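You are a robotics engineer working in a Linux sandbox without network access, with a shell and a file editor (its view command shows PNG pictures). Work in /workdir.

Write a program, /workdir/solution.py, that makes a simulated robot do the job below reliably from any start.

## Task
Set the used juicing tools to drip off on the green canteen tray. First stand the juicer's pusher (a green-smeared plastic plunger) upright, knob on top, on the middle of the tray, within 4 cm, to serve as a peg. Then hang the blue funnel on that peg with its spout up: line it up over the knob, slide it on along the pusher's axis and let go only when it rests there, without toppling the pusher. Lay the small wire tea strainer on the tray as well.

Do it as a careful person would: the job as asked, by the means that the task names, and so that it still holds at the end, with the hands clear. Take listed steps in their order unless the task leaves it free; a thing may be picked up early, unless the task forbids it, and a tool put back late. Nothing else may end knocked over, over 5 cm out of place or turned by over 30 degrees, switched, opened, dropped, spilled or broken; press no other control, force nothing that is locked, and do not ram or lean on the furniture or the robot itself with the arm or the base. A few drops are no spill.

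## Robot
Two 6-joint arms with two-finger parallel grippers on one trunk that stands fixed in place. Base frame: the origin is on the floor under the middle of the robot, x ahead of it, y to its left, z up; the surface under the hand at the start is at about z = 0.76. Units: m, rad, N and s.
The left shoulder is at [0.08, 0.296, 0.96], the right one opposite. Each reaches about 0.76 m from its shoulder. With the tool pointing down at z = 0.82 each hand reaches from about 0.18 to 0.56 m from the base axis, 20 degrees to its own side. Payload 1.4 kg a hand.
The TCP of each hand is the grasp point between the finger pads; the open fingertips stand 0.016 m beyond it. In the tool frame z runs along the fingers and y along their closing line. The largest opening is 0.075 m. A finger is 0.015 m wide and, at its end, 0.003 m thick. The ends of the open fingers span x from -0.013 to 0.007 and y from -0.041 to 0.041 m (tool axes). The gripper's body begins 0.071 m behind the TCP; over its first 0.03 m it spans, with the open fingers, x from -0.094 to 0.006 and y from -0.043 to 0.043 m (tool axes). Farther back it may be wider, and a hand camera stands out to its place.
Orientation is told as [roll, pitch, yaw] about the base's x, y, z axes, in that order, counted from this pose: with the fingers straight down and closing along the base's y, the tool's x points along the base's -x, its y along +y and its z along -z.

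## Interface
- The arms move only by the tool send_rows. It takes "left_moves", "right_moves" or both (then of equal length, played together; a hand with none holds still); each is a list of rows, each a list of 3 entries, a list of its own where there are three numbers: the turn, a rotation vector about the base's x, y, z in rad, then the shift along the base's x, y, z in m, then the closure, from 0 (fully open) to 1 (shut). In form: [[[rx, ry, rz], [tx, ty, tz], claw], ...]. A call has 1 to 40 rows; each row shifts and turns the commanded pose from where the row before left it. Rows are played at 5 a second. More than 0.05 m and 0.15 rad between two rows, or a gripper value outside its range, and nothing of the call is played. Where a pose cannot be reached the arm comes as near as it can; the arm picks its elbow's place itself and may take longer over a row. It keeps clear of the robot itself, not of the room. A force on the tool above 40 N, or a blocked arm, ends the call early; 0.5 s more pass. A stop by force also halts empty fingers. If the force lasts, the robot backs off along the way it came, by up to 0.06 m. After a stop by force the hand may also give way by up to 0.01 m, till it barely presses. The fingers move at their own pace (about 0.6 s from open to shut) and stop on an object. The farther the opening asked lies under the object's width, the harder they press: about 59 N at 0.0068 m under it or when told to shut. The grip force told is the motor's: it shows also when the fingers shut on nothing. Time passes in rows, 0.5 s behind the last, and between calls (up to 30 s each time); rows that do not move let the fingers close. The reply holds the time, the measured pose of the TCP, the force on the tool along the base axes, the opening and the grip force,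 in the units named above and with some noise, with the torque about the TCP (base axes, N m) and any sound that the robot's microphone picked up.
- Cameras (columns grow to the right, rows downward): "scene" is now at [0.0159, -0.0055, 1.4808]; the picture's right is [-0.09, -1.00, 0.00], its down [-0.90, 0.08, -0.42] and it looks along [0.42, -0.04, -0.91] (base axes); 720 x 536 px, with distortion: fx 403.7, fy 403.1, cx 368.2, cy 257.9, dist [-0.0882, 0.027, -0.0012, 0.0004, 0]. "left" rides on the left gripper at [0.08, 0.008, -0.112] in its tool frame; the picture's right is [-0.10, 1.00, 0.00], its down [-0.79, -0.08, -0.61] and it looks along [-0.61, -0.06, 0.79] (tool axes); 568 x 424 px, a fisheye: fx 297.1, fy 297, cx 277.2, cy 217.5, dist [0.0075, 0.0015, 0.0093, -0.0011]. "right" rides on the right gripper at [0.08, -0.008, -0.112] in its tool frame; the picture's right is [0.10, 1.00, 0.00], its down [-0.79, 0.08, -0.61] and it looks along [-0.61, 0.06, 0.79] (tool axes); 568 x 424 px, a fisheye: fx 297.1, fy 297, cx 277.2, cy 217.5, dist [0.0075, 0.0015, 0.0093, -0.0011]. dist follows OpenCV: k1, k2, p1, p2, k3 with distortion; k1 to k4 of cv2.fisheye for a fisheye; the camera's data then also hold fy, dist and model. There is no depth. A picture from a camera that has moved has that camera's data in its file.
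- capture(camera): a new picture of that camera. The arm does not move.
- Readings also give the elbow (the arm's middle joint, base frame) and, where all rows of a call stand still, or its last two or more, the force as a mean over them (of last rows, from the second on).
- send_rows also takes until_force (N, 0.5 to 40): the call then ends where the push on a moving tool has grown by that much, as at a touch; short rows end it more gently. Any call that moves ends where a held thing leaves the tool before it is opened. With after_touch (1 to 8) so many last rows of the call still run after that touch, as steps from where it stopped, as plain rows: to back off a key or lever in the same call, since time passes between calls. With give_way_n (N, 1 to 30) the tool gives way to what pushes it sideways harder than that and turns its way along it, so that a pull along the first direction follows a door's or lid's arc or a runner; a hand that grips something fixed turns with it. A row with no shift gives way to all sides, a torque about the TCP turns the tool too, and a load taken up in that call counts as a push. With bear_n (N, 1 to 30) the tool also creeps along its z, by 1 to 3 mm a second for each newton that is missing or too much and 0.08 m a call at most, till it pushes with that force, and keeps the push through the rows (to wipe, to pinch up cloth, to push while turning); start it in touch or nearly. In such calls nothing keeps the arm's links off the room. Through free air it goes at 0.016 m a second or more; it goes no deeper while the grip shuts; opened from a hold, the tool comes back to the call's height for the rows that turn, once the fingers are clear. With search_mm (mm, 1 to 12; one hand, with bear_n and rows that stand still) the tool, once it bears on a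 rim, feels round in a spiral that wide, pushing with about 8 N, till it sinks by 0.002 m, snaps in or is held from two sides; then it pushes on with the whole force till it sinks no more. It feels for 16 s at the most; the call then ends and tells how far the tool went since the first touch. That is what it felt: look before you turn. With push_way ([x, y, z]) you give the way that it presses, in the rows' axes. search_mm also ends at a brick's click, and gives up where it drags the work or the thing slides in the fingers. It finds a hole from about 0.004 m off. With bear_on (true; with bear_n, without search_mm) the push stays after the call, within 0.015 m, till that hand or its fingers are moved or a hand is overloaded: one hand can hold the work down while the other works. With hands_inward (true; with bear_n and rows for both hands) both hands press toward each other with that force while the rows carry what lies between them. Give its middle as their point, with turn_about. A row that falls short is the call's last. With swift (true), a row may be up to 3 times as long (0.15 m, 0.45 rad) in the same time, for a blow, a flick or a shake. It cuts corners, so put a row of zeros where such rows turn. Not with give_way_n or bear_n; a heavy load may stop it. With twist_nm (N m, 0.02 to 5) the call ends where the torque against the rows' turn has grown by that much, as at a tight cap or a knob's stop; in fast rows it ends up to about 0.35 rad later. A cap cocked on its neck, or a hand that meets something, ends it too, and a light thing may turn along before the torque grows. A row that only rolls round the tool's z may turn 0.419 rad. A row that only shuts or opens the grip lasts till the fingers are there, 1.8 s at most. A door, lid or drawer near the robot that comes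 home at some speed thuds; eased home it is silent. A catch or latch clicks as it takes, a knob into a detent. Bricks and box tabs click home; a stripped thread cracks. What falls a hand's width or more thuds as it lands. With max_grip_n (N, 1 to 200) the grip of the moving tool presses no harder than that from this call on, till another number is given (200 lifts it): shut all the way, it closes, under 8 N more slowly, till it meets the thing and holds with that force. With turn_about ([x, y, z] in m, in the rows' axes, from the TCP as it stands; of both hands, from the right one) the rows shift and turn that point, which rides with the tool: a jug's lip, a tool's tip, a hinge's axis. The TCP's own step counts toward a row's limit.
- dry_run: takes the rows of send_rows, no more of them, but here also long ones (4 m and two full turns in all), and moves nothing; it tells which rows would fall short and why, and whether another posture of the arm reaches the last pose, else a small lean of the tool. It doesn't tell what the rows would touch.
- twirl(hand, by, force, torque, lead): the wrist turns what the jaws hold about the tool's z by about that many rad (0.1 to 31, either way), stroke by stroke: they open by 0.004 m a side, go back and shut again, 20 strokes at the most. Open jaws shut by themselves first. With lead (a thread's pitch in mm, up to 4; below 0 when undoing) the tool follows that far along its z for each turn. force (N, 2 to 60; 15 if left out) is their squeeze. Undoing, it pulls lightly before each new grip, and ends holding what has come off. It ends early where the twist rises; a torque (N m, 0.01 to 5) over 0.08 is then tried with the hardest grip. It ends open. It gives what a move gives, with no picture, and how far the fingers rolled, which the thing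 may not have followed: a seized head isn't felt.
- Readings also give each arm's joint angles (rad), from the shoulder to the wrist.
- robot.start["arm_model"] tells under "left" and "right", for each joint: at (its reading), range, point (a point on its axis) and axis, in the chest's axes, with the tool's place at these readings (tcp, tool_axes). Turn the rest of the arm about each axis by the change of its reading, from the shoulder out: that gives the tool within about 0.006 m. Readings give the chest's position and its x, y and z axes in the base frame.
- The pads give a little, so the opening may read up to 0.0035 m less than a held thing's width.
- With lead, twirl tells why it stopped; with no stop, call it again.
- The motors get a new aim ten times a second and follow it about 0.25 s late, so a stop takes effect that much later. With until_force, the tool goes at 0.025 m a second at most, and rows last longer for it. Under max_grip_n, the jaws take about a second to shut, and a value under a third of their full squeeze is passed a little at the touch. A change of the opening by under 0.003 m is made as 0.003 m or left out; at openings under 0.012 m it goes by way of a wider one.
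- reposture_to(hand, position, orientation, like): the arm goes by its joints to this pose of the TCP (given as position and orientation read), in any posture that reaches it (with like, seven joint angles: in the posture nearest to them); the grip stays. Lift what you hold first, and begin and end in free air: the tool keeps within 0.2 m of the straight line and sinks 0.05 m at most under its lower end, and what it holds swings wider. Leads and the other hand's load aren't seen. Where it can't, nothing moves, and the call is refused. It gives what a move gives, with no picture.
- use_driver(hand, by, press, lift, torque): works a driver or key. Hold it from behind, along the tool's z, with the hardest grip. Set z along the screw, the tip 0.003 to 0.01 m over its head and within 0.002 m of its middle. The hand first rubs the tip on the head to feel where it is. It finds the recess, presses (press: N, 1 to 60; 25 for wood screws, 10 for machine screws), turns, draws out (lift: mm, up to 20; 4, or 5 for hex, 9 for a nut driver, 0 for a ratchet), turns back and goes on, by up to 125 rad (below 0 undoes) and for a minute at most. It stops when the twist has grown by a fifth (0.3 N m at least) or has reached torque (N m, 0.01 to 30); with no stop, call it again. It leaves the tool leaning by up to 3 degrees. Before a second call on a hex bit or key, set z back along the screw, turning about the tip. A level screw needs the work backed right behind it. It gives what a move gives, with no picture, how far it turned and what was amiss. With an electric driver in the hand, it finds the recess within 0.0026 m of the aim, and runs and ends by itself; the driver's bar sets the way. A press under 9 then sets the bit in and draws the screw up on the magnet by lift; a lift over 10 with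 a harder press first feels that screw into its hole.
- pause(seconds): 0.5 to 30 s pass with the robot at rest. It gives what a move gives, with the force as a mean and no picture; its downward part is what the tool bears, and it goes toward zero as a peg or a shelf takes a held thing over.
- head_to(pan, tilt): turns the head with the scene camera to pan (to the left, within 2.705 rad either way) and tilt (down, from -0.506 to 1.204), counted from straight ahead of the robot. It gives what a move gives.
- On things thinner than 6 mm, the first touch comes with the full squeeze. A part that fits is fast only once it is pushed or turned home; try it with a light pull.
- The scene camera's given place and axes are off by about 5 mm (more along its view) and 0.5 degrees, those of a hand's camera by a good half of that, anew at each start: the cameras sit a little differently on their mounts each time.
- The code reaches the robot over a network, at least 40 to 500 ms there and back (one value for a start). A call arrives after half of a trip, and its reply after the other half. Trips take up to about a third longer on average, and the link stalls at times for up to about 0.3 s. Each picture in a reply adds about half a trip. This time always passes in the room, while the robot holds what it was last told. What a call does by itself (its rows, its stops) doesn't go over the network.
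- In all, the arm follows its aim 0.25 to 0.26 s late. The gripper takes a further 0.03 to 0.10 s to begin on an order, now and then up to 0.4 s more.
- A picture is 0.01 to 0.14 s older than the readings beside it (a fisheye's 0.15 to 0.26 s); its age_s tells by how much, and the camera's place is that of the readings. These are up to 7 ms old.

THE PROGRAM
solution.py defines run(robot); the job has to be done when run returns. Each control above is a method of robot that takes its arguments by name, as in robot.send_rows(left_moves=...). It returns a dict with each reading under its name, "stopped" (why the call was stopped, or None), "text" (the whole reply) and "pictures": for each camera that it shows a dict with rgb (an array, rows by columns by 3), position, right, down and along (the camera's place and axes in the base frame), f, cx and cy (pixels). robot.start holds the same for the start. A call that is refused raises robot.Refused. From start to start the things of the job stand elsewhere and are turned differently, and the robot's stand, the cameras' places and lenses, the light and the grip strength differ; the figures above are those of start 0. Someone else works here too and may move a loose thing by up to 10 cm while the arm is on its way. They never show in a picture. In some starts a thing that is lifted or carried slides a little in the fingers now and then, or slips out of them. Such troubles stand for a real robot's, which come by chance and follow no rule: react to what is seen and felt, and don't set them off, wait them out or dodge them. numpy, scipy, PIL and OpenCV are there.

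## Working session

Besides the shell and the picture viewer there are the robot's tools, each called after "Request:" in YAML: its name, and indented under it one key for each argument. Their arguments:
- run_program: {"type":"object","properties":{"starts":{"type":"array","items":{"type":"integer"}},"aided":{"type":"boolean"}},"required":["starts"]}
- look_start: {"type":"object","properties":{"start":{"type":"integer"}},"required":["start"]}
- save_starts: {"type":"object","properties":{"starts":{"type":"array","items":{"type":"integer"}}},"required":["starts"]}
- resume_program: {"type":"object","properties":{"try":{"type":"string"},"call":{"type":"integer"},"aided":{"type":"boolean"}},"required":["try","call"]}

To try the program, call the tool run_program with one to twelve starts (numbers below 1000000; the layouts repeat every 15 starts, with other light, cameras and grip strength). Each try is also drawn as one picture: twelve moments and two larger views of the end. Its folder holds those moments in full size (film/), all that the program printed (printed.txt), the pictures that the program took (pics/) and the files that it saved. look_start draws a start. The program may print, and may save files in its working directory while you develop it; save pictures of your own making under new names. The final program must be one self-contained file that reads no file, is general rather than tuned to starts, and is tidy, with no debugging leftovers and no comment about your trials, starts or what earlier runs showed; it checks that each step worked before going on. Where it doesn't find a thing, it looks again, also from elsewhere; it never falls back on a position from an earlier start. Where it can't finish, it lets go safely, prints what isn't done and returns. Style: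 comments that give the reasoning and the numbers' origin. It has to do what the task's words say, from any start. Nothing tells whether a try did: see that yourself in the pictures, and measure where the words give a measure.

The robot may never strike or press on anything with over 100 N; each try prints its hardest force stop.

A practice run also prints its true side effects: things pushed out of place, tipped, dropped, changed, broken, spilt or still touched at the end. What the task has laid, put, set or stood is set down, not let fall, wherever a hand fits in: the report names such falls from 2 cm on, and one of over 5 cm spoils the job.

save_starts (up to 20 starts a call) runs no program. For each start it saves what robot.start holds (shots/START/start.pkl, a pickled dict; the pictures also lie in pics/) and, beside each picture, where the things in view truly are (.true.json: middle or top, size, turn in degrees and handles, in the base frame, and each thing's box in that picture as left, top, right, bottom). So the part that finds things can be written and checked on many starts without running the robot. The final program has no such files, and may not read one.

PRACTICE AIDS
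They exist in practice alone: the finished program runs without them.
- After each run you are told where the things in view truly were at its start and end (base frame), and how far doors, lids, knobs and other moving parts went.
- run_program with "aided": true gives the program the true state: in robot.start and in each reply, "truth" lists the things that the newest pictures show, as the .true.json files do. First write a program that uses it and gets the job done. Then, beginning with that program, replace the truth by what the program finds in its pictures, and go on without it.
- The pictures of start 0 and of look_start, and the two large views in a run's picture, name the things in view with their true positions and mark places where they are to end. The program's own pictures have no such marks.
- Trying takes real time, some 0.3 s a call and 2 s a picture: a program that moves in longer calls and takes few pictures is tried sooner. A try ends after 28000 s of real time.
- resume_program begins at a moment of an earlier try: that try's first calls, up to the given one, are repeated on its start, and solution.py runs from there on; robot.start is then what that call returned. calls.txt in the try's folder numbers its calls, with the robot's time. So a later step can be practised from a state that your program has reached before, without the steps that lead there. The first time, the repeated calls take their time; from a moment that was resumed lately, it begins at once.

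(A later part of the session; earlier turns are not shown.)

```bash
cd /workdir && ls -la . src dev runs && wc -l src/* && cat src/a_geometry.py src/b_things.py
```

```text
.:
total 84
drwxr-xr-x  8 agent agent  4096 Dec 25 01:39 .
drwxr-xr-x 22 root  root   4096 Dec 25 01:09 ..
drwxr-xr-x  2 agent agent  4096 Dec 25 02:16 dev
drwxr-xr-x  2 agent agent  4096 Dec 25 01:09 pics
drwxr-xr-x 22 agent agent  4096 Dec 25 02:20 runs
drwxr-xr-x 17 agent agent  4096 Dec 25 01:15 shots
-rw-r--r--  1 agent agent 51399 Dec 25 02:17 solution.py
drwxr-xr-x  2 agent agent  4096 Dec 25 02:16 src
drwxr-xr-x  3 agent agent  4096 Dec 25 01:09 start0

dev:
total 10924
drwxr-xr-x 2 agent agent    4096 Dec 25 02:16 .
drwxr-xr-x 8 agent agent    4096 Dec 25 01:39 ..
-rw-r--r-- 1 agent agent     240 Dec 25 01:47 build.py
-rw-r--r-- 1 agent agent  683223 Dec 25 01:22 c.png
-rw-r--r-- 1 agent agent     746 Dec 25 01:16 crop.py
-rw-r--r-- 1 agent agent    1471 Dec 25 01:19 e1.py
-rw-r--r-- 1 agent agent    2029 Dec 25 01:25 e2.py
-rw-r--r-- 1 agent agent    1638 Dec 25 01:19 explore_head.py
-rw-r--r-- 1 agent agent    2958 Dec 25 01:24 fit1.py
-rw-r--r-- 1 agent agent    1159 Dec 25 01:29 fit2.py
-rw-r--r-- 1 agent agent    2596 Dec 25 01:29 fit3.py
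-rw-r--r-- 1 agent agent    2574 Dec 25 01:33 fit4.py
-rw-r--r-- 1 agent agent    1372 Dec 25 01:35 fit5.py
-rw-r--r-- 1 agent agent     791 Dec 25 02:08 hist.py
-rw-r--r-- 1 agent agent 1896944 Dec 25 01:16 l.png
-rw-r--r-- 1 agent agent    1558 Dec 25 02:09 lag.py
-rw-r--r-- 1 agent agent    2756 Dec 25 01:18 lib.py
-rw-r--r-- 1 agent agent    1441 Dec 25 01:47 logfoot.py
-rw-r--r-- 1 agent agent  975073 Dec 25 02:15 m.png
-rw-r--r-- 1 agent agent 1967514 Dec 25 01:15 m0.png
-rw-r--r-- 1 agent agent 2011336 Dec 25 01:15 m1.png
-rw-r--r-- 1 agent agent 1880486 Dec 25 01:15 m2.png
-rw-r--r-- 1 agent agent 1621071 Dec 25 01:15 m3.png
-rw-r--r-- 1 agent agent     616 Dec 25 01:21 mont.py
-rw-r--r-- 1 agent agent     684 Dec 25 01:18 reach.py
-rw-r--r-- 1 agent agent    1358 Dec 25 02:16 rig.py
-rw-r--r-- 1 agent agent    2326 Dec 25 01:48 show.py
-rw-r--r-- 1 agent agent    1086 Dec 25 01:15 summ.py
-rw-r--r-- 1 agent agent    2028 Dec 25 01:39 t1.py
-rw-r--r-- 1 agent agent     876 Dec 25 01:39 t2.py
-rw-r--r-- 1 agent agent     707 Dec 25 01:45 t3.py
-rw-r--r-- 1 agent agent    1174 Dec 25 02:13 t4.py
-rw-r--r-- 1 agent agent     597 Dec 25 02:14 t5.py
-rw-r--r-- 1 agent agent    2336 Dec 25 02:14 t6.py
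-rw-r--r-- 1 agent agent     895 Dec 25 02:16 t7.py
-rw-r--r-- 1 agent agent    1920 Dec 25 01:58 trk.py
-rw-r--r-- 1 agent agent    3085 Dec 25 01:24 vis.py
-rw-r--r-- 1 agent agent    1347 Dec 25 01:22 z1.py
-rw-r--r-- 1 agent agent    1140 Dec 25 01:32 z2.py

runs:
total 88
drwxr-xr-x 22 agent agent 4096 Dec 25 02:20 .
drwxr-xr-x  8 agent agent 4096 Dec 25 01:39 ..
drwxr-xr-x  4 agent agent 4096 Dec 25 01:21 002_start7
drwxr-xr-x  4 agent agent 4096 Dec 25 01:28 003_start11
drwxr-xr-x  4 agent agent 4096 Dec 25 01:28 003_start3
drwxr-xr-x  4 agent agent 4096 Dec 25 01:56 004_start3
drwxr-xr-x  4 agent agent 4096 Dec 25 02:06 005_start0
drwxr-xr-x  4 agent agent 4096 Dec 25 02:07 005_start1
drwxr-xr-x  4 agent agent 4096 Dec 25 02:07 005_start11
drwxr-xr-x  4 agent agent 4096 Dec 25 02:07 005_start2
drwxr-xr-x  4 agent agent 4096 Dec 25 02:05 005_start4
drwxr-xr-x  4 agent agent 4096 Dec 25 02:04 005_start5
drwxr-xr-x  4 agent agent 4096 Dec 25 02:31 006_start1
drwxr-xr-x  4 agent agent 4096 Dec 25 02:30 006_start10
drwxr-xr-x  4 agent agent 4096 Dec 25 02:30 006_start11
drwxr-xr-x  4 agent agent 4096 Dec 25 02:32 006_start12
drwxr-xr-x  4 agent agent 4096 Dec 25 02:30 006_start13
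drwxr-xr-x  4 agent agent 4096 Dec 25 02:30 006_start14
drwxr-xr-x  4 agent agent 4096 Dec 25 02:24 006_start6
drwxr-xr-x  4 agent agent 4096 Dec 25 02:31 006_start7
drwxr-xr-x  4 agent agent 4096 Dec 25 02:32 006_start8
drwxr-xr-x  4 agent agent 4096 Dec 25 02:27 006_start9

src:
total 72
drwxr-xr-x 2 agent agent  4096 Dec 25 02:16 .
drwxr-xr-x 8 agent agent  4096 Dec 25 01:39 ..
-rw-r--r-- 1 agent agent  2723 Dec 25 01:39 a_geometry.py
-rw-r--r-- 1 agent agent  7625 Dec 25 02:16 b_things.py
-rw-r--r-- 1 agent agent 13104 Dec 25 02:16 c_seeing.py
-rw-r--r-- 1 agent agent  5927 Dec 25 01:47 d_planning.py
-rw-r--r-- 1 agent agent  4873 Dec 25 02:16 e_hand.py
-rw-r--r-- 1 agent agent  5574 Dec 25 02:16 f_scene.py
-rw-r--r-- 1 agent agent 10130 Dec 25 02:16 g_job.py
   85 src/a_geometry.py
  174 src/b_things.py
  247 src/c_seeing.py
  110 src/d_planning.py
  107 src/e_hand.py
  113 src/f_scene.py
  209 src/g_job.py
 1045 total
"""Set the juicing tools to drip off: pusher on the tray, funnel on the pusher, strainer beside."""
import cv2
import numpy as np
from numpy.linalg import inv, norm
from scipy.spatial import cKDTree
from scipy.spatial.transform import Rotation

COUNTER_Z = 0.76        # height of the counter, as given
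FLOOR_Z = 0.764         # the tray's floor is 4 mm thick
FULL_OPENING = 0.075
UP = np.array([0.0, 0.0, 1.0])
DEG = np.pi / 180


class Setback(Exception):
    """A step did not work out: the program looks at the counter anew and goes on from there."""


# ---------------------------------------------------------------------------------------------
# Poses are 4 x 4 matrices in the base frame; a step is a shift and a rotation vector (6 numbers)

def turn(vector):
    return cv2.Rodrigues(np.asarray(vector, float))[0]


def frame(position=(0, 0, 0), axes=np.eye(3)):
    pose = np.eye(4)
    pose[:3, :3], pose[:3, 3] = axes, position
    return pose


def placed(pose, points):
    return np.asarray(points) @ pose[:3, :3].T + pose[:3, 3]


def stepped(pose, step):
    return frame(pose[:3, 3] + step[:3], turn(step[3:]) @ pose[:3, :3])


def shifted(pose, shift):
    return frame(pose[:3, 3] + shift, pose[:3, :3])


def step_between(a, b):
    turned = Rotation.from_matrix(b[:3, :3] @ a[:3, :3].T).as_rotvec()
    return np.r_[b[:3, 3] - a[:3, 3], turned]


def line_between(a, b, pace):
    """Poses from just after a up to b, at most pace (m) and 4 * pace (rad) apart."""
    step = step_between(a, b)
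    count = int(max(norm(step[:3]), norm(step[3:]) / 4) / pace) + 1
    return [stepped(a, step * (i + 1) / count) for i in range(count)]


def tilt_of(pose):
    return np.arccos(np.clip(pose[2, 2], -1, 1))


def tool_axes(heading, lean):
    """Fingers down, then swung out by lean towards heading; they close along a level line."""
    return turn(heading * UP) @ turn([0, -lean, 0]) @ np.diag([-1.0, 1.0, -1.0])


def sampled(corners, spacing):
    """Points along a polyline, with its direction at each."""
    corners = np.asarray(corners, float)
    lengths = norm(np.diff(corners, axis=0), axis=1)
    marks = np.r_[0, np.cumsum(lengths)]
    count = max(1, round(marks[-1] / spacing))
    along = (np.arange(count) + 0.5) * marks[-1] / count
    leg = np.searchsorted(marks, along) - 1
    ways = (corners[leg + 1] - corners[leg]) / lengths[leg, None]
    return corners[leg] + ways * (along - marks[leg])[:, None], ways


def ring(radius, z, count=48):
    angles = np.linspace(0, 2 * np.pi, count + 1)
    return np.c_[radius * np.cos(angles), radius * np.sin(angles), np.full(count + 1, z)]


def grid(*axes):
    return np.stack(np.meshgrid(*axes, indexing="ij"), -1).reshape(-1, len(axes))


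# ---------------------------------------------------------------------------------------------
# The things.  Their measures come from outlines fitted to close views of them.

class Thing:
    """A rigid shape with a pose.  At rest its z is upright and its origin on the counter."""
    tint = None         # direction in Lab colour in which it differs from all around it, if any
    least_match = 0.0   # a contour that matches the picture worse than this is in the wrong place
    wire = 0.0          # half the width of its lines; 0 where the contour is a plain edge

    def __init__(self, pose=None):
        self.pose = np.eye(4) if pose is None else pose

    @property
    def position(self):
        return self.pose[:3, 3]

    def cloud(self):
        return placed(self.pose, self.skin)


class Turned(Thing):
    """A solid of revolution, given by its profile: (radius, height) from the foot up."""

    def __init__(self, pose=None):
        super().__init__(pose)
        self.skin = np.concatenate([ring(r, z, 4 + int(600 * r))
                                    for r, z in [*sampled(self.profile, 0.01)[0], *self.profile]])

    def radius_at(self, height):
        r, z = self.profile.T
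        return np.interp(height, z + 1e-9 * np.arange(len(z)), r, left=0, right=0)

    def contour(self, eye, spacing):
        """Visible points where the surface turns away from the eye, and tangents (own frame).

        The tangents run counter-clockwise round the shape as the eye sees it.
        """
        r, z = self.profile.T
        rise, run = np.diff(z), np.diff(r)
        distance, bearing = np.hypot(*eye[:2]), np.arctan2(eye[1], eye[0])
        # Band i faces the eye where swing[i] * cos(angle from the bearing) + level[i] > 0.
        swing, level = rise * distance, -run * (eye[2] - z[:-1]) - rise * r[:-1]
        parts = []
        for i in range(len(rise)):
            if abs(level[i]) < abs(swing[i]):
                points, ways = sampled(self.profile[i:i + 2], spacing)
                for side in (1, -1):
                    angle = bearing + side * np.arccos(-level[i] / swing[i])
                    plane = np.array([[np.cos(angle), np.sin(angle), 0], UP])
                    parts.append((points @ plane, side * ways @ plane))
            if i > 0 and run[i - 1] * rise[i] > rise[i - 1] * run[i]:       # a convex edge
                points, ways = sampled(ring(r[i], z[i]), spacing)
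                cosine = np.cos(np.arctan2(points[:, 1], points[:, 0]) - bearing)
                below, above = (swing[k] * cosine + level[k] > 0 for k in (i - 1, i))
                ways = ways * np.where(above, 1, -1)[:, None]
                parts.append((points[below != above], ways[below != above]))
        points, ways = map(np.concatenate, zip(*parts))
        hidden = self.hides(points, eye)
        return points[~hidden], ways[~hidden]

    def hides(self, points, eye):
        """For each point, whether the solid lies between it and the eye (own frame)."""
        sight = (eye - points) / norm(eye - points, axis=1)[:, None]
        nearest = np.maximum(((self.middle - points) * sight).sum(1) - 0.09, 0.003)
        ahead = points[:, None] + sight[:, None] * (nearest[:, None] + np.arange(60) * 0.003)[..., None]
        return (norm(ahead[..., :2], axis=2) < self.radius_at(ahead[..., 2]) - 3e-4).any(1)


class Pusher(Turned):
    name = "pusher"
    # Tapered body, flange, the knob's stem and its cap.
    profile = np.array([(0, 0), (22, 0), (23, 1.5), (25.5, 108.5), (35, 108.5), (35, 116.5),
                        (13.7, 121.5), (13.7, 136.6), (16.2, 142), (16.2, 144.5), (13.6, 146),
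                        (0, 146)]) / 1000
    middle = np.array([0, 0, 0.085])
    least_match = 0.42
    size = 0.028        # half the width of its patch of colour

    @staticmethod
    def likeness(view):
        return view.colour(55, 105, 0.12)


class Funnel(Turned):
    name = "funnel"
    # Rim, cone and spout.
    profile = np.array([(0, 0), (57.5, 0), (57.5, 5), (8.4, 71.4), (5.8, 125), (0, 125)]) / 1000
    middle = np.array([0, 0, 0.025])
    least_match = 0.42
    size = 0.055
    tint = np.float32([0, 0.3, -0.95])

    def __init__(self, pose=None):
        super().__init__(pose)
        self.skin = np.r_[self.skin, ring(0.076, 0.002)]    # its tab may point anywhere

    @staticmethod
    def likeness(view):
        return view.colour(200, 245, 0.3)


class Strainer(Thing):
    """The origin is under the bowl and the handle slopes down along x to the counter."""
    name = "strainer"
    middle = np.array([0, 0, 0.03])
    least_match = 0.2
    size = 0.034
    wire = 0.0012
    plane = frame([0, 0, 0.0346], turn([0, 13.5 * DEG, 0]))     # of the rim and the handle
    bend = ring(1, 0, 12)[:7, [1, 0, 2]]                        # half a circle, bulging along x
    handle = np.r_[[(35, 9.8, 0), (55, 6.1, 0)], 7.9 * bend + (131.3, 0, 0),
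                   [(55, -6.1, 0), (35, -9.8, 0)]] / 1000
    hook = (-7.1 * bend - (38.6, 0, 2.2)) / 1000

    def __init__(self, pose=None):
        super().__init__(pose)
        bowl = [ring(0.034 * np.cos(a), -0.034 * np.sin(a), 12) for a in (0.4, 0.8, 1.2, 1.5)]
        self.skin = np.r_[self.contour(None, 0.01)[0], placed(self.plane, np.concatenate(bowl))]

    def contour(self, eye, spacing):
        lines = [sampled(line, spacing) for line in (ring(0.0338, 0), self.handle, self.hook)]
        points, ways = map(np.concatenate, zip(*lines))
        return placed(self.plane, points), ways @ self.plane[:3, :3].T

    @staticmethod
    def likeness(view):
        """The mesh glitters: its brightness changes from pixel to pixel in every direction."""
        weakest = np.sqrt(np.maximum(cv2.cornerMinEigenVal(view.lab[..., 0].copy(), 5, 3), 0))
        return weakest / (weakest + 0.5) * (view.hsv[..., 1] < 0.3)


class Tray(Thing):
    """The origin is under its middle and its long sides run along y."""
    name = "tray"
    least_match = 0.15
    tint = np.float32([0, -0.8, 0.6])
    half = np.array([0.16, 0.215])          # half the outer measures
    half_floor = np.array([0.13, 0.185])    # ... and those of the flat floor

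    def __init__(self, pose=None):
        super().__init__(pose)
        arc = ring(0.052, 0.0193, 40)
        corners = [arc[10 * i:10 * i + 11] + np.r_[(self.half - 0.052) * signs, 0]
                   for i, signs in enumerate([(1, 1), (-1, 1), (-1, -1), (1, -1)])]
        self.rim = np.concatenate(corners + [corners[0][:1]])
        self.skin = sampled(self.rim + 0.003 * UP, 0.01)[0]

    def contour(self, eye, spacing):
        return sampled(self.rim, 2 * spacing)

    def margin(self, points):
        """How far the points lie inside the flat floor (the least; below 0 if outside)."""
        return (self.half_floor - np.abs(placed(inv(self.pose), points)[..., :2])).min((-1, -2))

    @staticmethod
    def likeness(view):
        return view.colour(103, 160, 0.2)


class Fingers(Thing):
    """The edges of the fingers that the hand's own camera sees, in the tool frame."""
    back = np.array([(8.4, 1.7, 10.7), (8.3, 6.5, -15.3), (8.8, 21.2, -52)]) / 1000
    pad = np.array([(-2.8, -0.3, 13.6), (-16.4, -0.2, -1), (-42.5, 1.1, -33)]) / 1000

    def __init__(self, pose, opening):
        super().__init__(pose)
        self.edges = [[(edge + [0, opening / 2, 0]) * [1, side, 1]
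                       for edge in (self.back, self.pad)] for side in (1, -1)]

    def contour(self, eye, spacing):
        lines = [sampled(edge, spacing) for finger in self.edges for edge in finger]
        return tuple(map(np.concatenate, zip(*lines)))
```

```bash
cd /workdir && cat src/c_seeing.py src/d_planning.py
```

```text
# ---------------------------------------------------------------------------------------------
# Seeing: the contours of the shapes are fitted to the edges in the pictures

class View:
    """One picture, with the camera's pose as far as it is known."""

    def __init__(self, picture):
        axes = np.array([picture["right"], picture["down"], picture["along"]], float).T
        self.pose = self.stated = frame(picture["position"], Rotation.from_matrix(axes).as_matrix())
        self.things = {}    # those that may hide one another
        self.lens = np.array([[picture["f"], 0, picture["cx"]],
                              [0, picture["fy"], picture["cy"]], [0, 0, 1]], float)
        self.dist = np.array(picture["dist"], float)
        self.fisheye = picture["model"] == "fisheye"
        # Steel and robot are grey, so the nearly grey pixels give the camera's colour cast.
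        rgb = picture["rgb"].astype(np.float32) / 255
        top, low = rgb.max(2), rgb.min(2)
        grey = rgb[(low > 0.75 * top) & (top > 0.15) & (top < 0.9)]
        if len(grey):
            rgb = np.clip(rgb / np.median(grey / grey.mean(1, keepdims=True), axis=0), 0, 1)
        rgb = cv2.GaussianBlur(rgb, (0, 0), 0.6)
        self.hsv = cv2.cvtColor(rgb, cv2.COLOR_RGB2HSV)
        # Lightness counts less than colour: reflections change it most.
        self.lab = cv2.cvtColor(rgb, cv2.COLOR_RGB2Lab) * np.float32([0.6, 1, 1])
        self.usable = cv2.erode((top > 0).astype(np.uint8), np.ones((5, 5)), borderValue=0)

    @property
    def position(self):
        return self.pose[:3, 3]

    def colour(self, low_hue, high_hue, saturation):
        h, s, v = cv2.split(self.hsv)
        return np.float32((h > low_hue) & (h < high_hue) & (s > saturation) & (v > 0.12))

    def project(self, points):
        x, y, z = np.moveaxis((points - self.position) @ self.pose[:3, :3], -1, 0)
        k = self.dist
        if self.fisheye:
            radius = np.hypot(x, y) + 1e-12
            angle = np.arctan2(radius, z)
            scale = angle * np.polyval([*k[::-1], 1], np.minimum(angle, 1.4) ** 2) / radius
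            u, v = x * scale, y * scale
        else:
            x, y = x / np.maximum(z, 1e-3), y / np.maximum(z, 1e-3)
            square = x * x + y * y
            scale = np.polyval([k[4], k[1], k[0], 1], np.minimum(square, 2))
            u = x * scale + 2 * k[2] * x * y + k[3] * (square + 2 * x * x)
            v = y * scale + 2 * k[3] * x * y + k[2] * (square + 2 * y * y)
        return np.stack([u, v], -1) * self.lens[[0, 1], [0, 1]] + self.lens[:2, 2]

    def rays(self, pixels):
        undistort = cv2.fisheye.undistortPoints if self.fisheye else cv2.undistortPoints
        flat = undistort(np.reshape(pixels, (-1, 1, 2)).astype(float), self.lens, self.dist)
        rays = np.c_[flat[:, 0], np.ones(len(flat))] @ self.pose[:3, :3].T
        return rays / norm(rays, axis=1)[:, None]

    def at_height(self, pixels, z):
        rays = self.rays(pixels)
        return self.position + rays * ((z - self.position[2]) / rays[:, 2:])

    def mask_fingers(self, fingers):
        """Leave out what the fingers hide, with a margin of 4 pixels."""
        for edges in fingers.edges:
            corners = self.project(placed(fingers.pose, np.concatenate(edges)))
            hull = cv2.convexHull(corners.round().astype(np.int32))
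            cv2.fillConvexPoly(self.usable, hull, 0)
            cv2.polylines(self.usable, [hull], True, 0, 8)

    def mask_balls(self, balls):
        """Leave out what these balls hide."""
        for ball in balls:
            way = ball[:3] - self.position
            if way @ self.pose[:3, 2] > 1.5 * ball[3]:
                across = np.linalg.svd(way[None])[2][1:]
                rim = self.project(ball[:3] + ring(ball[3], 0, 12)[:, :2] @ across)
                cv2.fillConvexPoly(self.usable, rim.round().astype(np.int32), 0)

    def outline(self, thing):
        """The thing's contour in view: points (own frame), pixels, outward normals (picture)."""
        metres_per_pixel = norm(thing.position - self.position) / self.lens[0, 0]
        eye = placed(inv(thing.pose), self.position)
        points, ways = thing.contour(eye, np.clip(2.5 * metres_per_pixel, 0.002, 0.004))
        pixels = self.project(placed(thing.pose, points))
        ways = self.project(placed(thing.pose, points + 1e-4 * ways)) - pixels
        normals = np.c_[-ways[:, 1], ways[:, 0]] / (norm(ways, axis=1)[:, None] + 1e-12)
        seen = read(self.usable, pixels[None], cv2.BORDER_CONSTANT)[0] > 0
        for solid in self.things.values():
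            if isinstance(solid, Turned) and solid is not thing:
                back = inv(solid.pose)
                seen &= ~solid.hides(placed(back @ thing.pose, points), placed(back, self.position))
        return points[seen], pixels[seen], normals[seen]

    def contrast(self, thing, pixels, normals):
        """How strongly the picture shows a contour of the thing across the normals there."""
        def fall(inner, outer):
            change = (read(self.lab, pixels + inner * normals)
                      - read(self.lab, pixels + outer * normals))
            return norm(change, axis=-1) if thing.tint is None else change @ thing.tint

        if thing.wire:      # a wire is brighter or darker than both its sides
            half = max(1.5, 1 + thing.wire * self.lens[0, 0] / norm(thing.position - self.position))
            return np.maximum(fall(0, -half) + fall(0, half) - fall(-half, half), 0) / 2
        return np.maximum(fall(-0.6, 0.6), 0)

    def best_shift(self, thing, span):
        """The shift (pixels, up to span) that lays the contour best on the picture, and the
        match there: 0 for no edge at all, towards 1 for a sharp one all along."""
        _, pixels, normals = self.outline(thing)
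        if len(pixels) == 0:
            return np.zeros(2), 0.0
        steps = 1.5 * np.arange(-(span // 1.5), span // 1.5 + 1)
        shifts, stride = grid(steps, steps), 1 + len(pixels) // 150
        moved, normals = pixels[::stride] + shifts[:, None], normals[::stride]
        # An edge that crosses the contour is no evidence for it.
        strength = np.maximum(self.contrast(thing, moved, normals)
                              - self.contrast(Thing, moved, normals[:, ::-1] * [1, -1]), 0)
        match = (strength / (strength + 2)).sum(1) / max(len(normals), 30)
        best = np.argmax(match * (1 - 0.15 * (norm(shifts, axis=1) / (span + 1)) ** 2))
        return shifts[best], match[best]

    def match(self, thing):
        return self.best_shift(thing, 0)[1]

    def find_edges(self, thing, reach):
        """For each contour point the best edge within reach (pixels), and a weight for it.

        Over a long reach single points go astray, so the contour is first shifted as a whole.
        """
        points, pixels, normals = self.outline(thing)
        if len(points) == 0:
            return points, pixels, normals, np.zeros(0)
        belief = 1
        if reach > 8:
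            shift, match = self.best_shift(thing, reach)
            pixels, reach, belief = pixels + shift, reach // 4 + 1, match > 0.7 * thing.least_match
        offsets = np.arange(-reach - 0.5, reach + 0.6, 0.5)
        across = pixels + offsets[:, None, None] * normals
        along = normals[:, ::-1] * [1, -1]
        strength = np.mean([self.contrast(thing, across + k * along, normals)
                            for k in (-1.5, 0, 1.5)], axis=0)
        before, here, after = strength[:-2], strength[1:-1], strength[2:]
        weight = belief * here / (here + 3) * ((here > before) & (here >= after))
        best = (weight * np.exp(-0.7 * (offsets[1:-1, None] / reach) ** 2)).argmax(0)
        pick = best, np.arange(len(points))
        summit = 0.25 * (before - after) / np.minimum(before - 2 * here + after, -1e-6)
        offset = offsets[best + 1] + np.clip(summit[pick], -0.25, 0.25)
        return points, pixels + offset[:, None] * normals, normals, weight[pick]

    def support(self, thing):
        """The share of the contour in view that lies on an edge."""
        points, edges, normals, weight = self.find_edges(thing, 3)
        miss = ((self.project(placed(thing.pose, points)) - edges) * normals).sum(1)
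        return np.sum((np.abs(miss) < 1.1) & (weight > 0.25)) / max(len(points), 40)

    def fill(self, thing):
        """How much more of the thing's look there is just inside its contour than outside."""
        _, pixels, normals = self.outline(thing)
        if len(pixels) == 0:
            return 0.0
        inside, outside = read(thing.likeness(self), np.array([pixels - 3 * normals,
                                                               pixels + 4 * normals])).mean(1)
        return inside - outside


def read(image, pixels, border=cv2.BORDER_REPLICATE):
    return cv2.remap(image, pixels.astype(np.float32), None, cv2.INTER_LINEAR, borderMode=border)


def slack(shift, height, tilt, spin):
    """How far a pose may be off: level, in height (m), in tilt and round the vertical (deg)."""
    return np.maximum([shift, shift, height, tilt * DEG, tilt * DEG, spin * DEG], 1e-5)


def align(pairs, free, reaches=(7, 5, 3, 3, 2)):
    """Correct the poses of the views and things in free (each with its slack) by least squares,
    so that for every (view, thing) of pairs the contour lies on the edges."""
    column = {body: slice(6 * i, 6 * i + 6) for i, body in enumerate(free)}
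    expected = {body: body.pose for body in free}
    stiffness = np.concatenate(list(free.values())) ** -2.0
    for reach in reaches:
        matches = [(view, thing, *view.find_edges(thing, reach)) for view, thing in pairs]
        for _ in range(3):
            normal = np.diag(stiffness)
            pull = stiffness * np.concatenate([step_between(b.pose, expected[b]) for b in free])
            for view, thing, points, edges, normals, weight in matches:
                world = placed(thing.pose, points)
                probes = view.project(world + 1e-5 * np.eye(4, 3)[:, None])
                across = ((probes - edges) * normals).sum(2)
                miss, slope = across[3], (across[:3] - across[3]).T / 1e-5
                jacobian = np.zeros((len(points), len(pull)))
                for body, sign in ((thing, 1), (view, -1)):
                    if body in free:
                        moment = np.cross(world - body.position, slope)
                        jacobian[:, column[body]] = sign * np.c_[slope, moment]
                # Edges far from the contour belong to something else (Cauchy weights).
                trust = weight ** 2 / (1 + (3 * miss / reach) ** 2)
                normal += jacobian.T @ (jacobian * trust[:, None])
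                pull -= jacobian.T @ (trust * miss)
            change = np.linalg.solve(normal, pull)
            for body in free:
                body.pose = stepped(body.pose, change[column[body]])


def slide_onto_edges(view, thing, span):
    """Shift the thing level to where its contour fits the picture best; returns the match."""
    shift, match = view.best_shift(thing, span)
    middle = placed(thing.pose, thing.middle)
    thing.pose = shifted(thing.pose, view.at_height(view.project(middle) + shift, middle[2])[0]
                         - middle)
    return match


def largest_patch(mask):
    """The pixels of the largest connected patch of a mask, small gaps closed."""
    mask = cv2.morphologyEx(mask.astype(np.uint8), cv2.MORPH_OPEN, np.ones((3, 3)))
    mask = cv2.morphologyEx(mask, cv2.MORPH_CLOSE, np.ones((5, 5)))
    count, labels, stats, _ = cv2.connectedComponentsWithStats(mask)
    if count < 2:
        return np.zeros((0, 2))
    return np.argwhere(labels == 1 + stats[1:, cv2.CC_STAT_AREA].argmax())[:, ::-1]


def find_tray(view):
    pixels = largest_patch(Tray.likeness(view))
    if len(pixels) < 3000:      # the tray covers some 25000 pixels of the head camera's picture
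        return None
    points = view.at_height(pixels, COUNTER_Z + 0.02)
    middle, sides, angle = cv2.minAreaRect(points[:, :2].astype(np.float32))
    heading = ((angle + 90 * (sides[0] > sides[1]) + 90) % 180 - 90) * DEG
    tray = Tray(frame([*middle, COUNTER_Z], turn(heading * UP)))
    align([(view, tray)], {tray: slack(0.05, 0, 0, 10)}, (30, 30, 15, 8, 8, 4, 3))
    return tray


def candidates(view, kind, count):
    """Places on the counter, within the arms' reach, that look most like this kind of thing."""
    cell, origin = 0.004, np.array([0.14, -0.45])
    cells = np.stack(np.meshgrid(np.arange(180), np.arange(270), indexing="ij"), -1) * cell + origin
    points = np.dstack([cells, np.full(cells.shape[:2], COUNTER_Z + kind.middle[2])])
    plan = read(kind.likeness(view), view.project(points), cv2.BORDER_CONSTANT)
    blob = (cv2.GaussianBlur(plan, (0, 0), 0.6 * kind.size / cell)
            - cv2.GaussianBlur(plan, (0, 0), 1.4 * kind.size / cell))
    peaks = np.argwhere((blob == cv2.dilate(blob, np.ones((9, 9)))) & (blob > 0.03))
    peaks = peaks[np.argsort(-blob[tuple(peaks.T)])[:count]]
    return points[tuple(peaks.T)]


# ---------------------------------------------------------------------------------------------
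# Planning: which poses the arm reaches, and how near it comes to other things

def hand_balls(opening):
    """The gripper as balls (x, y, z, radius) in the tool frame, after its given measures."""
    balls = [(0.088, 0, -0.12, 0.026), (0.05, 0, -0.125, 0.016), (0.02, 0, -0.13, 0.016),  # camera
             (-0.044, 0, -0.125, 0.042), (-0.044, 0, -0.167, 0.042)]                    # motors
    for side in (1, -1):
        balls += [(x, side * 0.025, -0.092, 0.026) for x in (-0.07, -0.044, -0.018)]
        finger = [(-0.002, 0.002, 0.012, 0.004), (-0.008, 0.002, 0.003, 0.006),
                  (0.004, 0.002, 0.009, 0.005), (0.002, 0.003, -0.005, 0.007),
                  (-0.016, 0.003, -0.009, 0.007), (-0.001, 0.005, -0.022, 0.01),
                  (-0.025, 0.003, -0.024, 0.01), (-0.008, 0.009, -0.048, 0.017),
                  (-0.04, 0.006, -0.05, 0.017)]
        balls += [(x, side * (y + opening / 2), z, r) for x, y, z, r in finger]
    return np.array(balls)


class Arm:
    """Joint 1 turns an upright plane and joints 2 to 4 swing in it.  The axes of joints 5 and 6
    meet in the wrist, which lies in that plane too, so a pose gives the posture directly."""

    def __init__(self, start, side):
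        model, chest = start["arm_model"][side], np.array(start["chest position"])
        real = [0, 1, 3, 4, 5, 6]       # the third of the seven joints is a dummy
        points, axis = np.array(model["point"])[real] + chest, np.array(model["axis"][6])
        tool = frame(model["tcp"] + chest, np.transpose(model["tool_axes"]))
        wrist = points[5] + axis * ((points[4] - points[5]) @ axis)
        self.base = np.r_[points[0, :2], points[1, 2]]
        self.lengths = norm(np.diff([self.base, *points[1:4], wrist], axis=0), axis=1)
        self.wrist = placed(inv(tool), wrist)
        ranges, at = np.array(model["range"])[real[1:]], np.array(model["at"])[real[1:]]
        self.half_ranges = np.diff(ranges)[:, 0] / 2
        self.centres = self.posture(tool[None])[1][0] + ranges.mean(1) - at
        self.centres[3:] = 0            # the wrist's joints turn equally far either way

    def posture(self, poses):
        """Shoulder, elbow, joint 4 and wrist; the angles of joints 2 to 6; the reach to spare."""
        offset, upper, fore, neck = self.lengths
        x, _, z, wrist = np.moveaxis(poses[:, :3] @ frame(self.wrist), -1, 0)
        out = (wrist - self.base) * [1, 1, 0]
        out /= norm(out, axis=1)[:, None]

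        def way(dip):
            return out * np.cos(dip)[:, None] - UP * np.sin(dip)[:, None]

        def dip_of(vector):
            return np.arctan2(-vector[:, 2], (vector * out).sum(1))

        shoulder, knuckle = self.base + offset * out, wrist - neck * way(dip_of(z))
        span = norm(knuckle - shoulder, axis=1)
        bend = np.arccos(np.clip((span ** 2 - upper ** 2 - fore ** 2) / (2 * upper * fore), -1, 1))
        dip = dip_of(knuckle - shoulder) - np.arctan2(fore * np.sin(bend),
                                                      upper + fore * np.cos(bend))
        swing = np.arcsin(np.clip(np.cross(out, z)[:, 2], -1, 1))
        roll = np.arccos(np.clip((x * way(dip_of(z) + np.pi / 2)).sum(1), -1, 1))
        return (np.stack([shoulder, shoulder + upper * way(dip), knuckle, wrist], 1),
                np.c_[dip, bend, dip_of(z) - dip - bend, swing, roll], upper + fore - span)

    def links(self, poses):
        """The links as balls, and the reach to spare (m; a joint's 0.1 rad counts as 0.01)."""
        joints, angles, spare = self.posture(poses)
        free = self.half_ranges - np.abs(angles - self.centres)
        shares = np.array([0.25, 0.5, 0.75, 1])[:, None, None]
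        centres = joints[:, None, :-1] + shares * np.diff(joints, axis=1)[:, None]
        centres = centres.reshape(len(poses), -1, 3)
        radii = np.full((*centres.shape[:2], 1), 0.045)     # the links are under 0.09 m thick
        return np.dstack([centres, radii]), np.minimum(spare, 0.1 * free.min(1))


class Room:
    """What has to be kept clear of: upright boxes (two corners each) and clouds of points."""

    def __init__(self, boxes, things):
        self.boxes = np.array(boxes)
        self.tree = cKDTree(np.concatenate([thing.cloud() for thing in things]))

    def gaps(self, balls):
        """For each ball the gap to the nearest thing but the counter."""
        centres = balls[..., None, :3]
        outside = np.maximum(self.boxes[:, 0] - centres, centres - self.boxes[:, 1])
        to_boxes = norm(np.maximum(outside, 0), axis=-1).min(-1)
        to_clouds = self.tree.query(balls[..., :3], distance_upper_bound=0.1)[0]
        return np.minimum(to_boxes, to_clouds) - balls[..., 3]


def find_route(start, goal, passable, carrying):
    """The cheapest way start - via - via - goal whose legs are all passable, or None.

    Rising costs much while a thing is carried: the lower it is, the less it can fall.
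    """
    def cost(a, b):
        step = step_between(a, b)
        return norm(step[:3]) + 0.1 * norm(step[3:]) + 20 * carrying * norm(step[:2]) * max(
            a[2, 3] + b[2, 3] - 2 * min(start[2, 3], goal[2, 3]), 0) / 2

    def vias(end):
        level = np.cross(end[:3, 2] - 0.1 * end[:3, 0], UP)
        poses = [stepped(end, np.r_[shift, lean * level / norm(level)]) for lean in (0, 20 * DEG)
                 for shift in grid([0, -0.05, -0.11], [0, 0.05, -0.05], [0, 0.03, 0.07, 0.12, 0.17])]
        return [pose for pose in poses if passable(end, pose)]

    if passable(start, goal) and not carrying:
        return [goal]
    firsts, lasts = vias(start), vias(goal)
    routes = sorted(([a, b] for a in firsts for b in lasts),
                    key=lambda r: cost(start, r[0]) + cost(*r) + cost(r[1], goal))
    return next((route + [goal] for route in routes if passable(*route)), None)
```

```bash
cd /workdir && cat src/e_hand.py src/f_scene.py
```

```text
# ---------------------------------------------------------------------------------------------
# The hands

class Hand:
    """One arm with its gripper and camera.

    The true pose is some millimetres and degrees off the reading.  That error is measured with
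    the hand's camera and holds for poses nearby.  The reading in turn trails the aim, so the aim
    is corrected till the reading is right.
    """

    def __init__(self, robot, side):
        self.robot, self.side, self.arm = robot, side, Arm(robot.start, side)
        self.note(robot.start)
        self.aim, self.claw = self.reading, 0.0
        self.error = np.eye(4)
        self.mount = self.stated_mount = inv(self.reading) @ View(
            robot.start["pictures"][side]).stated
        self.load = None    # what it holds
        self.grip = None    # the tool's pose in the frame of what it holds

    @property
    def pose(self):
        return self.reading @ self.error

    def note(self, reply):
        axes = Rotation.from_euler("xyz", reply[self.side + "_orientation"]).as_matrix()
        self.reading = frame(reply[self.side + "_position"], axes @ tool_axes(0, 0))
        self.opening = reply[self.side + "_grip_width"]

    def send(self, steps, **options):
        """Play the steps, then two rows at rest, so that a picture taken next is not stale."""
        steps = [*steps, np.zeros(6), np.zeros(6)]
        for first in range(0, len(steps), 40):
            rows = [[step[3:].tolist(), step[:3].tolist(), self.claw]
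                    for step in steps[first:first + 40]]
            reply = self.robot.send_rows(**{self.side + "_moves": rows}, **options)
            self.note(reply)
            for step in steps[first:first + 40]:
                self.aim = stepped(self.aim, step)
            if self.load:
                self.load.pose = self.pose @ inv(self.grip)
            if reply["stopped"]:
                self.aim = self.reading
                raise Setback(f"the {self.side} arm was stopped: {reply['stopped']}")

    def go(self, route, pace=0.025):
        """Through the poses of the route, at pace metres a row."""
        aims, sag = [self.aim], 0.006 * UP * bool(self.load)
        for pose in route:
            aims += line_between(aims[-1], shifted(pose @ inv(self.error), sag), pace)
        self.send([step_between(a, b) for a, b in zip(aims, aims[1:])])

    def nudge(self, step, pace=0.01):
        """Move the aim by a step: the lead that it has on the tool stays."""
        count = len(line_between(self.aim, stepped(self.aim, step), pace))
        self.send([step / count] * count)

    def settle(self, pose, within=0.0015):
        """Close in on the pose.  Friction holds the joints back, so it takes a few steps."""
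        for _ in range(6):
            miss = step_between(self.pose, pose)
            if max(norm(miss[:3]), 0.1 * norm(miss[3:])) < within:
                return
            self.nudge(miss)

    def set_opening(self, opening, **options):
        self.claw = float(np.clip(1 - opening / FULL_OPENING, 0, 1))
        self.send([np.zeros(6)], **options)

    def balls(self, poses, opening, carried=np.zeros((0, 4))):
        """Arm, gripper and the balls carried (tool frame) at the poses, and the reach to spare."""
        poses = np.asarray(poses)
        links, spare = self.arm.links(poses @ inv(self.error))
        own = np.r_[hand_balls(opening), carried]
        centres = own[:, :3] @ np.swapaxes(poses[:, :3, :3], 1, 2) + poses[:, None, :3, 3]
        own = np.dstack([centres, np.broadcast_to(own[:, 3], centres.shape[:2])])
        return np.concatenate([links, own], 1), spare

    def body(self):
        return self.balls([self.pose], self.opening)[0][0]

    def view(self):
        view = View(self.robot.capture(camera=self.side)["pictures"][self.side])
        self.reading = view.stated @ inv(self.stated_mount)
        view.pose = self.pose @ self.mount
        return view

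    def mask_gripper(self, view):
        view.mask_fingers(Fingers(self.pose, self.opening))
        body = placed(self.pose, grid([-0.09, 0.008], [-0.055, 0, 0.055], [-0.06, -0.1]))
        cv2.fillConvexPoly(view.usable, cv2.convexHull(view.project(body).astype(np.int32)), 0)

    def calibrate(self, view):
        """The camera sits some 2 mm off its stated place; the fingers in its picture tell how."""
        view.pose = self.pose @ self.stated_mount
        fingers = Fingers(self.pose, self.opening)
        align([(view, fingers)], {view: slack(0.002, 0.002, 0.3, 0.3)}, (8, 8, 5, 3, 2))
        self.mount = inv(self.pose) @ view.pose

    def adopt(self, view):
        """Take over what a fit has found out about the camera's pose and that of the load."""
        self.error = inv(self.reading) @ view.pose @ inv(self.mount)
        if self.load:
            self.grip = inv(self.load.pose) @ self.pose


# ---------------------------------------------------------------------------------------------
# What is known about the counter

class Scene:
    """The things and the obstacles, in the frame that the head camera sets."""

    def __init__(self, robot, hands):
        self.robot, self.hands = robot, hands
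        self.head_error = np.eye(4)
        self.things = {}
        self.boxes = []

    def view(self, owner=None):
        """A new picture from a hand's camera or else the head's, with the robot masked out."""
        if owner:
            view = owner.view()
        else:
            view = View(self.robot.capture(camera="scene")["pictures"]["scene"])
            view.pose = view.stated @ self.head_error
        return self.prepare(view, owner)

    def prepare(self, view, owner):
        for hand in self.hands:
            if hand is owner:
                hand.mask_gripper(view)
            else:
                view.mask_balls(hand.body() * [1, 1, 1, 1.15])
        view.things = self.things
        return view

    def survey(self):
        """Find everything, with all three cameras."""
        head, *lookouts = views = [self.view(owner) for owner in (None, *self.hands)]
        tray = self.things[Tray] = find_tray(head)
        cameras = {view: slack(0.01, 0.01, 3, 3) for view in lookouts}
        align([(view, tray) for view in lookouts], cameras, (45, 45, 20, 8, 8, 4))
        cameras[head] = slack(0.005, 0.008, 0.5, 0.5)
        free = cameras | {tray: slack(0.02, 0, 0, 5)}
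        align([(view, tray) for view in views], free, (5, 3))
        for kind in (Funnel, Pusher, Strainer):
            thing = self.search(kind, views)
            if thing:
                free[thing] = slack(0.01, 0, 0, 5 * (kind is Strainer))
        align([(view, thing) for view in views for thing in self.things.values()], free, (12, 6, 4, 3, 2))
        self.head_error = inv(head.stated) @ head.pose
        for hand, view in zip(self.hands, lookouts):
            hand.adopt(view)
        if not self.boxes:
            x, y = tray.position[:2]
            near, right = head.at_height(largest_patch(Pusher.likeness(head)), 0.91)[:, :2].min(0)
            self.boxes = [[(x + 0.195, -1, 0), (2, y + 0.2, 1.15)],
                          [(x - 0.14, -1, 0), (2, y - 0.24, 1.18)],
                          [(near - 0.02, right - 0.02, 0), (near + 0.3, right + 0.2, 1.0)]]
            dbg('lid', round(near - x, 3), round(right - y, 3))
        record('survey', views, self.things.values(), self.hands)

    def search(self, kind, views):
        def evidence(thing):
            align([(view, thing) for view in views], {thing: slack(0.02, 0, 0, 8 * (kind is Strainer))}, (10, 5, 3, 2))
            matches = [view.match(thing) for view in views]
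            dbg('evidence', kind.name, thing.position.round(3), np.round(matches, 2))
            return np.mean(sorted(matches)[1:])

        known = self.things.pop(kind, None)
        if known and evidence(known) > kind.least_match:
            self.things[kind] = known
            return known
        for view in (views[1:] + views[:1] if kind is Strainer else views):
            spins = np.arange(0, 360, 8) * DEG if kind is Strainer else [0]
            guesses = [kind(frame(point - kind.middle, turn(spin * UP)))
                       for point in candidates(view, kind, 6) for spin in spins]
            matches = [slide_onto_edges(view, guess, 9 if kind is Strainer else 15) for guess in guesses]
            if guesses and evidence(best := guesses[np.argmax(matches)]) > kind.least_match:
                self.things[kind] = best
                return best
        return None

    def watch(self, hand, thing):
        """Measure the hand against the thing that it is about to take; returns the match."""
        view = self.view(hand)
        align([(view, seen) for seen in (thing, self.things[Tray])],
              {view: slack(0.005, 0.005, 1.5, 1.5), thing: slack(0.01, 0, 0, 5 * isinstance(thing, Strainer))},
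              (36, 12, 6, 4, 3, 2))
        record('watch ' + thing.name, [view], self.things.values(), self.hands)
        match = view.match(thing)
        if match > thing.least_match:
            hand.adopt(view)
        return match

    def follow(self, hand):
        """Measure the load in the hand, and both against the tray and the peg."""
        load, tray, pusher = hand.load, self.things[Tray], self.things[Pusher]
        other = next(other for other in self.hands if other is not hand)
        own, head, witness = views = [self.view(owner) for owner in (hand, None, other)]
        loose = slack(0.008, 0.008, 4, 4 * isinstance(load, Strainer))
        align([(own, load)], {load: loose}, (36, 12, 6, 4, 3))
        free = {own: slack(0.008, 0.008, 1.5, 1.5), witness: slack(0.004, 0.004, 1, 1),
                tray: slack(0.005, 0, 0, 1), load: loose}
        if isinstance(load, Funnel):
            free[pusher] = slack(0.003, 0, 0, 0)
        align([(view, thing) for view in views for thing in (tray, load, pusher) if thing in free], free,
              (18, 18, 8, 5, 3, 2))
        hand.adopt(own)
        other.adopt(witness)
        record('follow ' + load.name, views, self.things.values(), self.hands)
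        return own.match(load)

    def room(self, hand, *without):
        other = next(other for other in self.hands if other is not hand).body()
        boxes = np.stack([other[:, :3] - other[:, 3:], other[:, :3] + other[:, 3:]], 1)
        return Room([*self.boxes, *boxes], [t for t in self.things.values() if t not in without])
```

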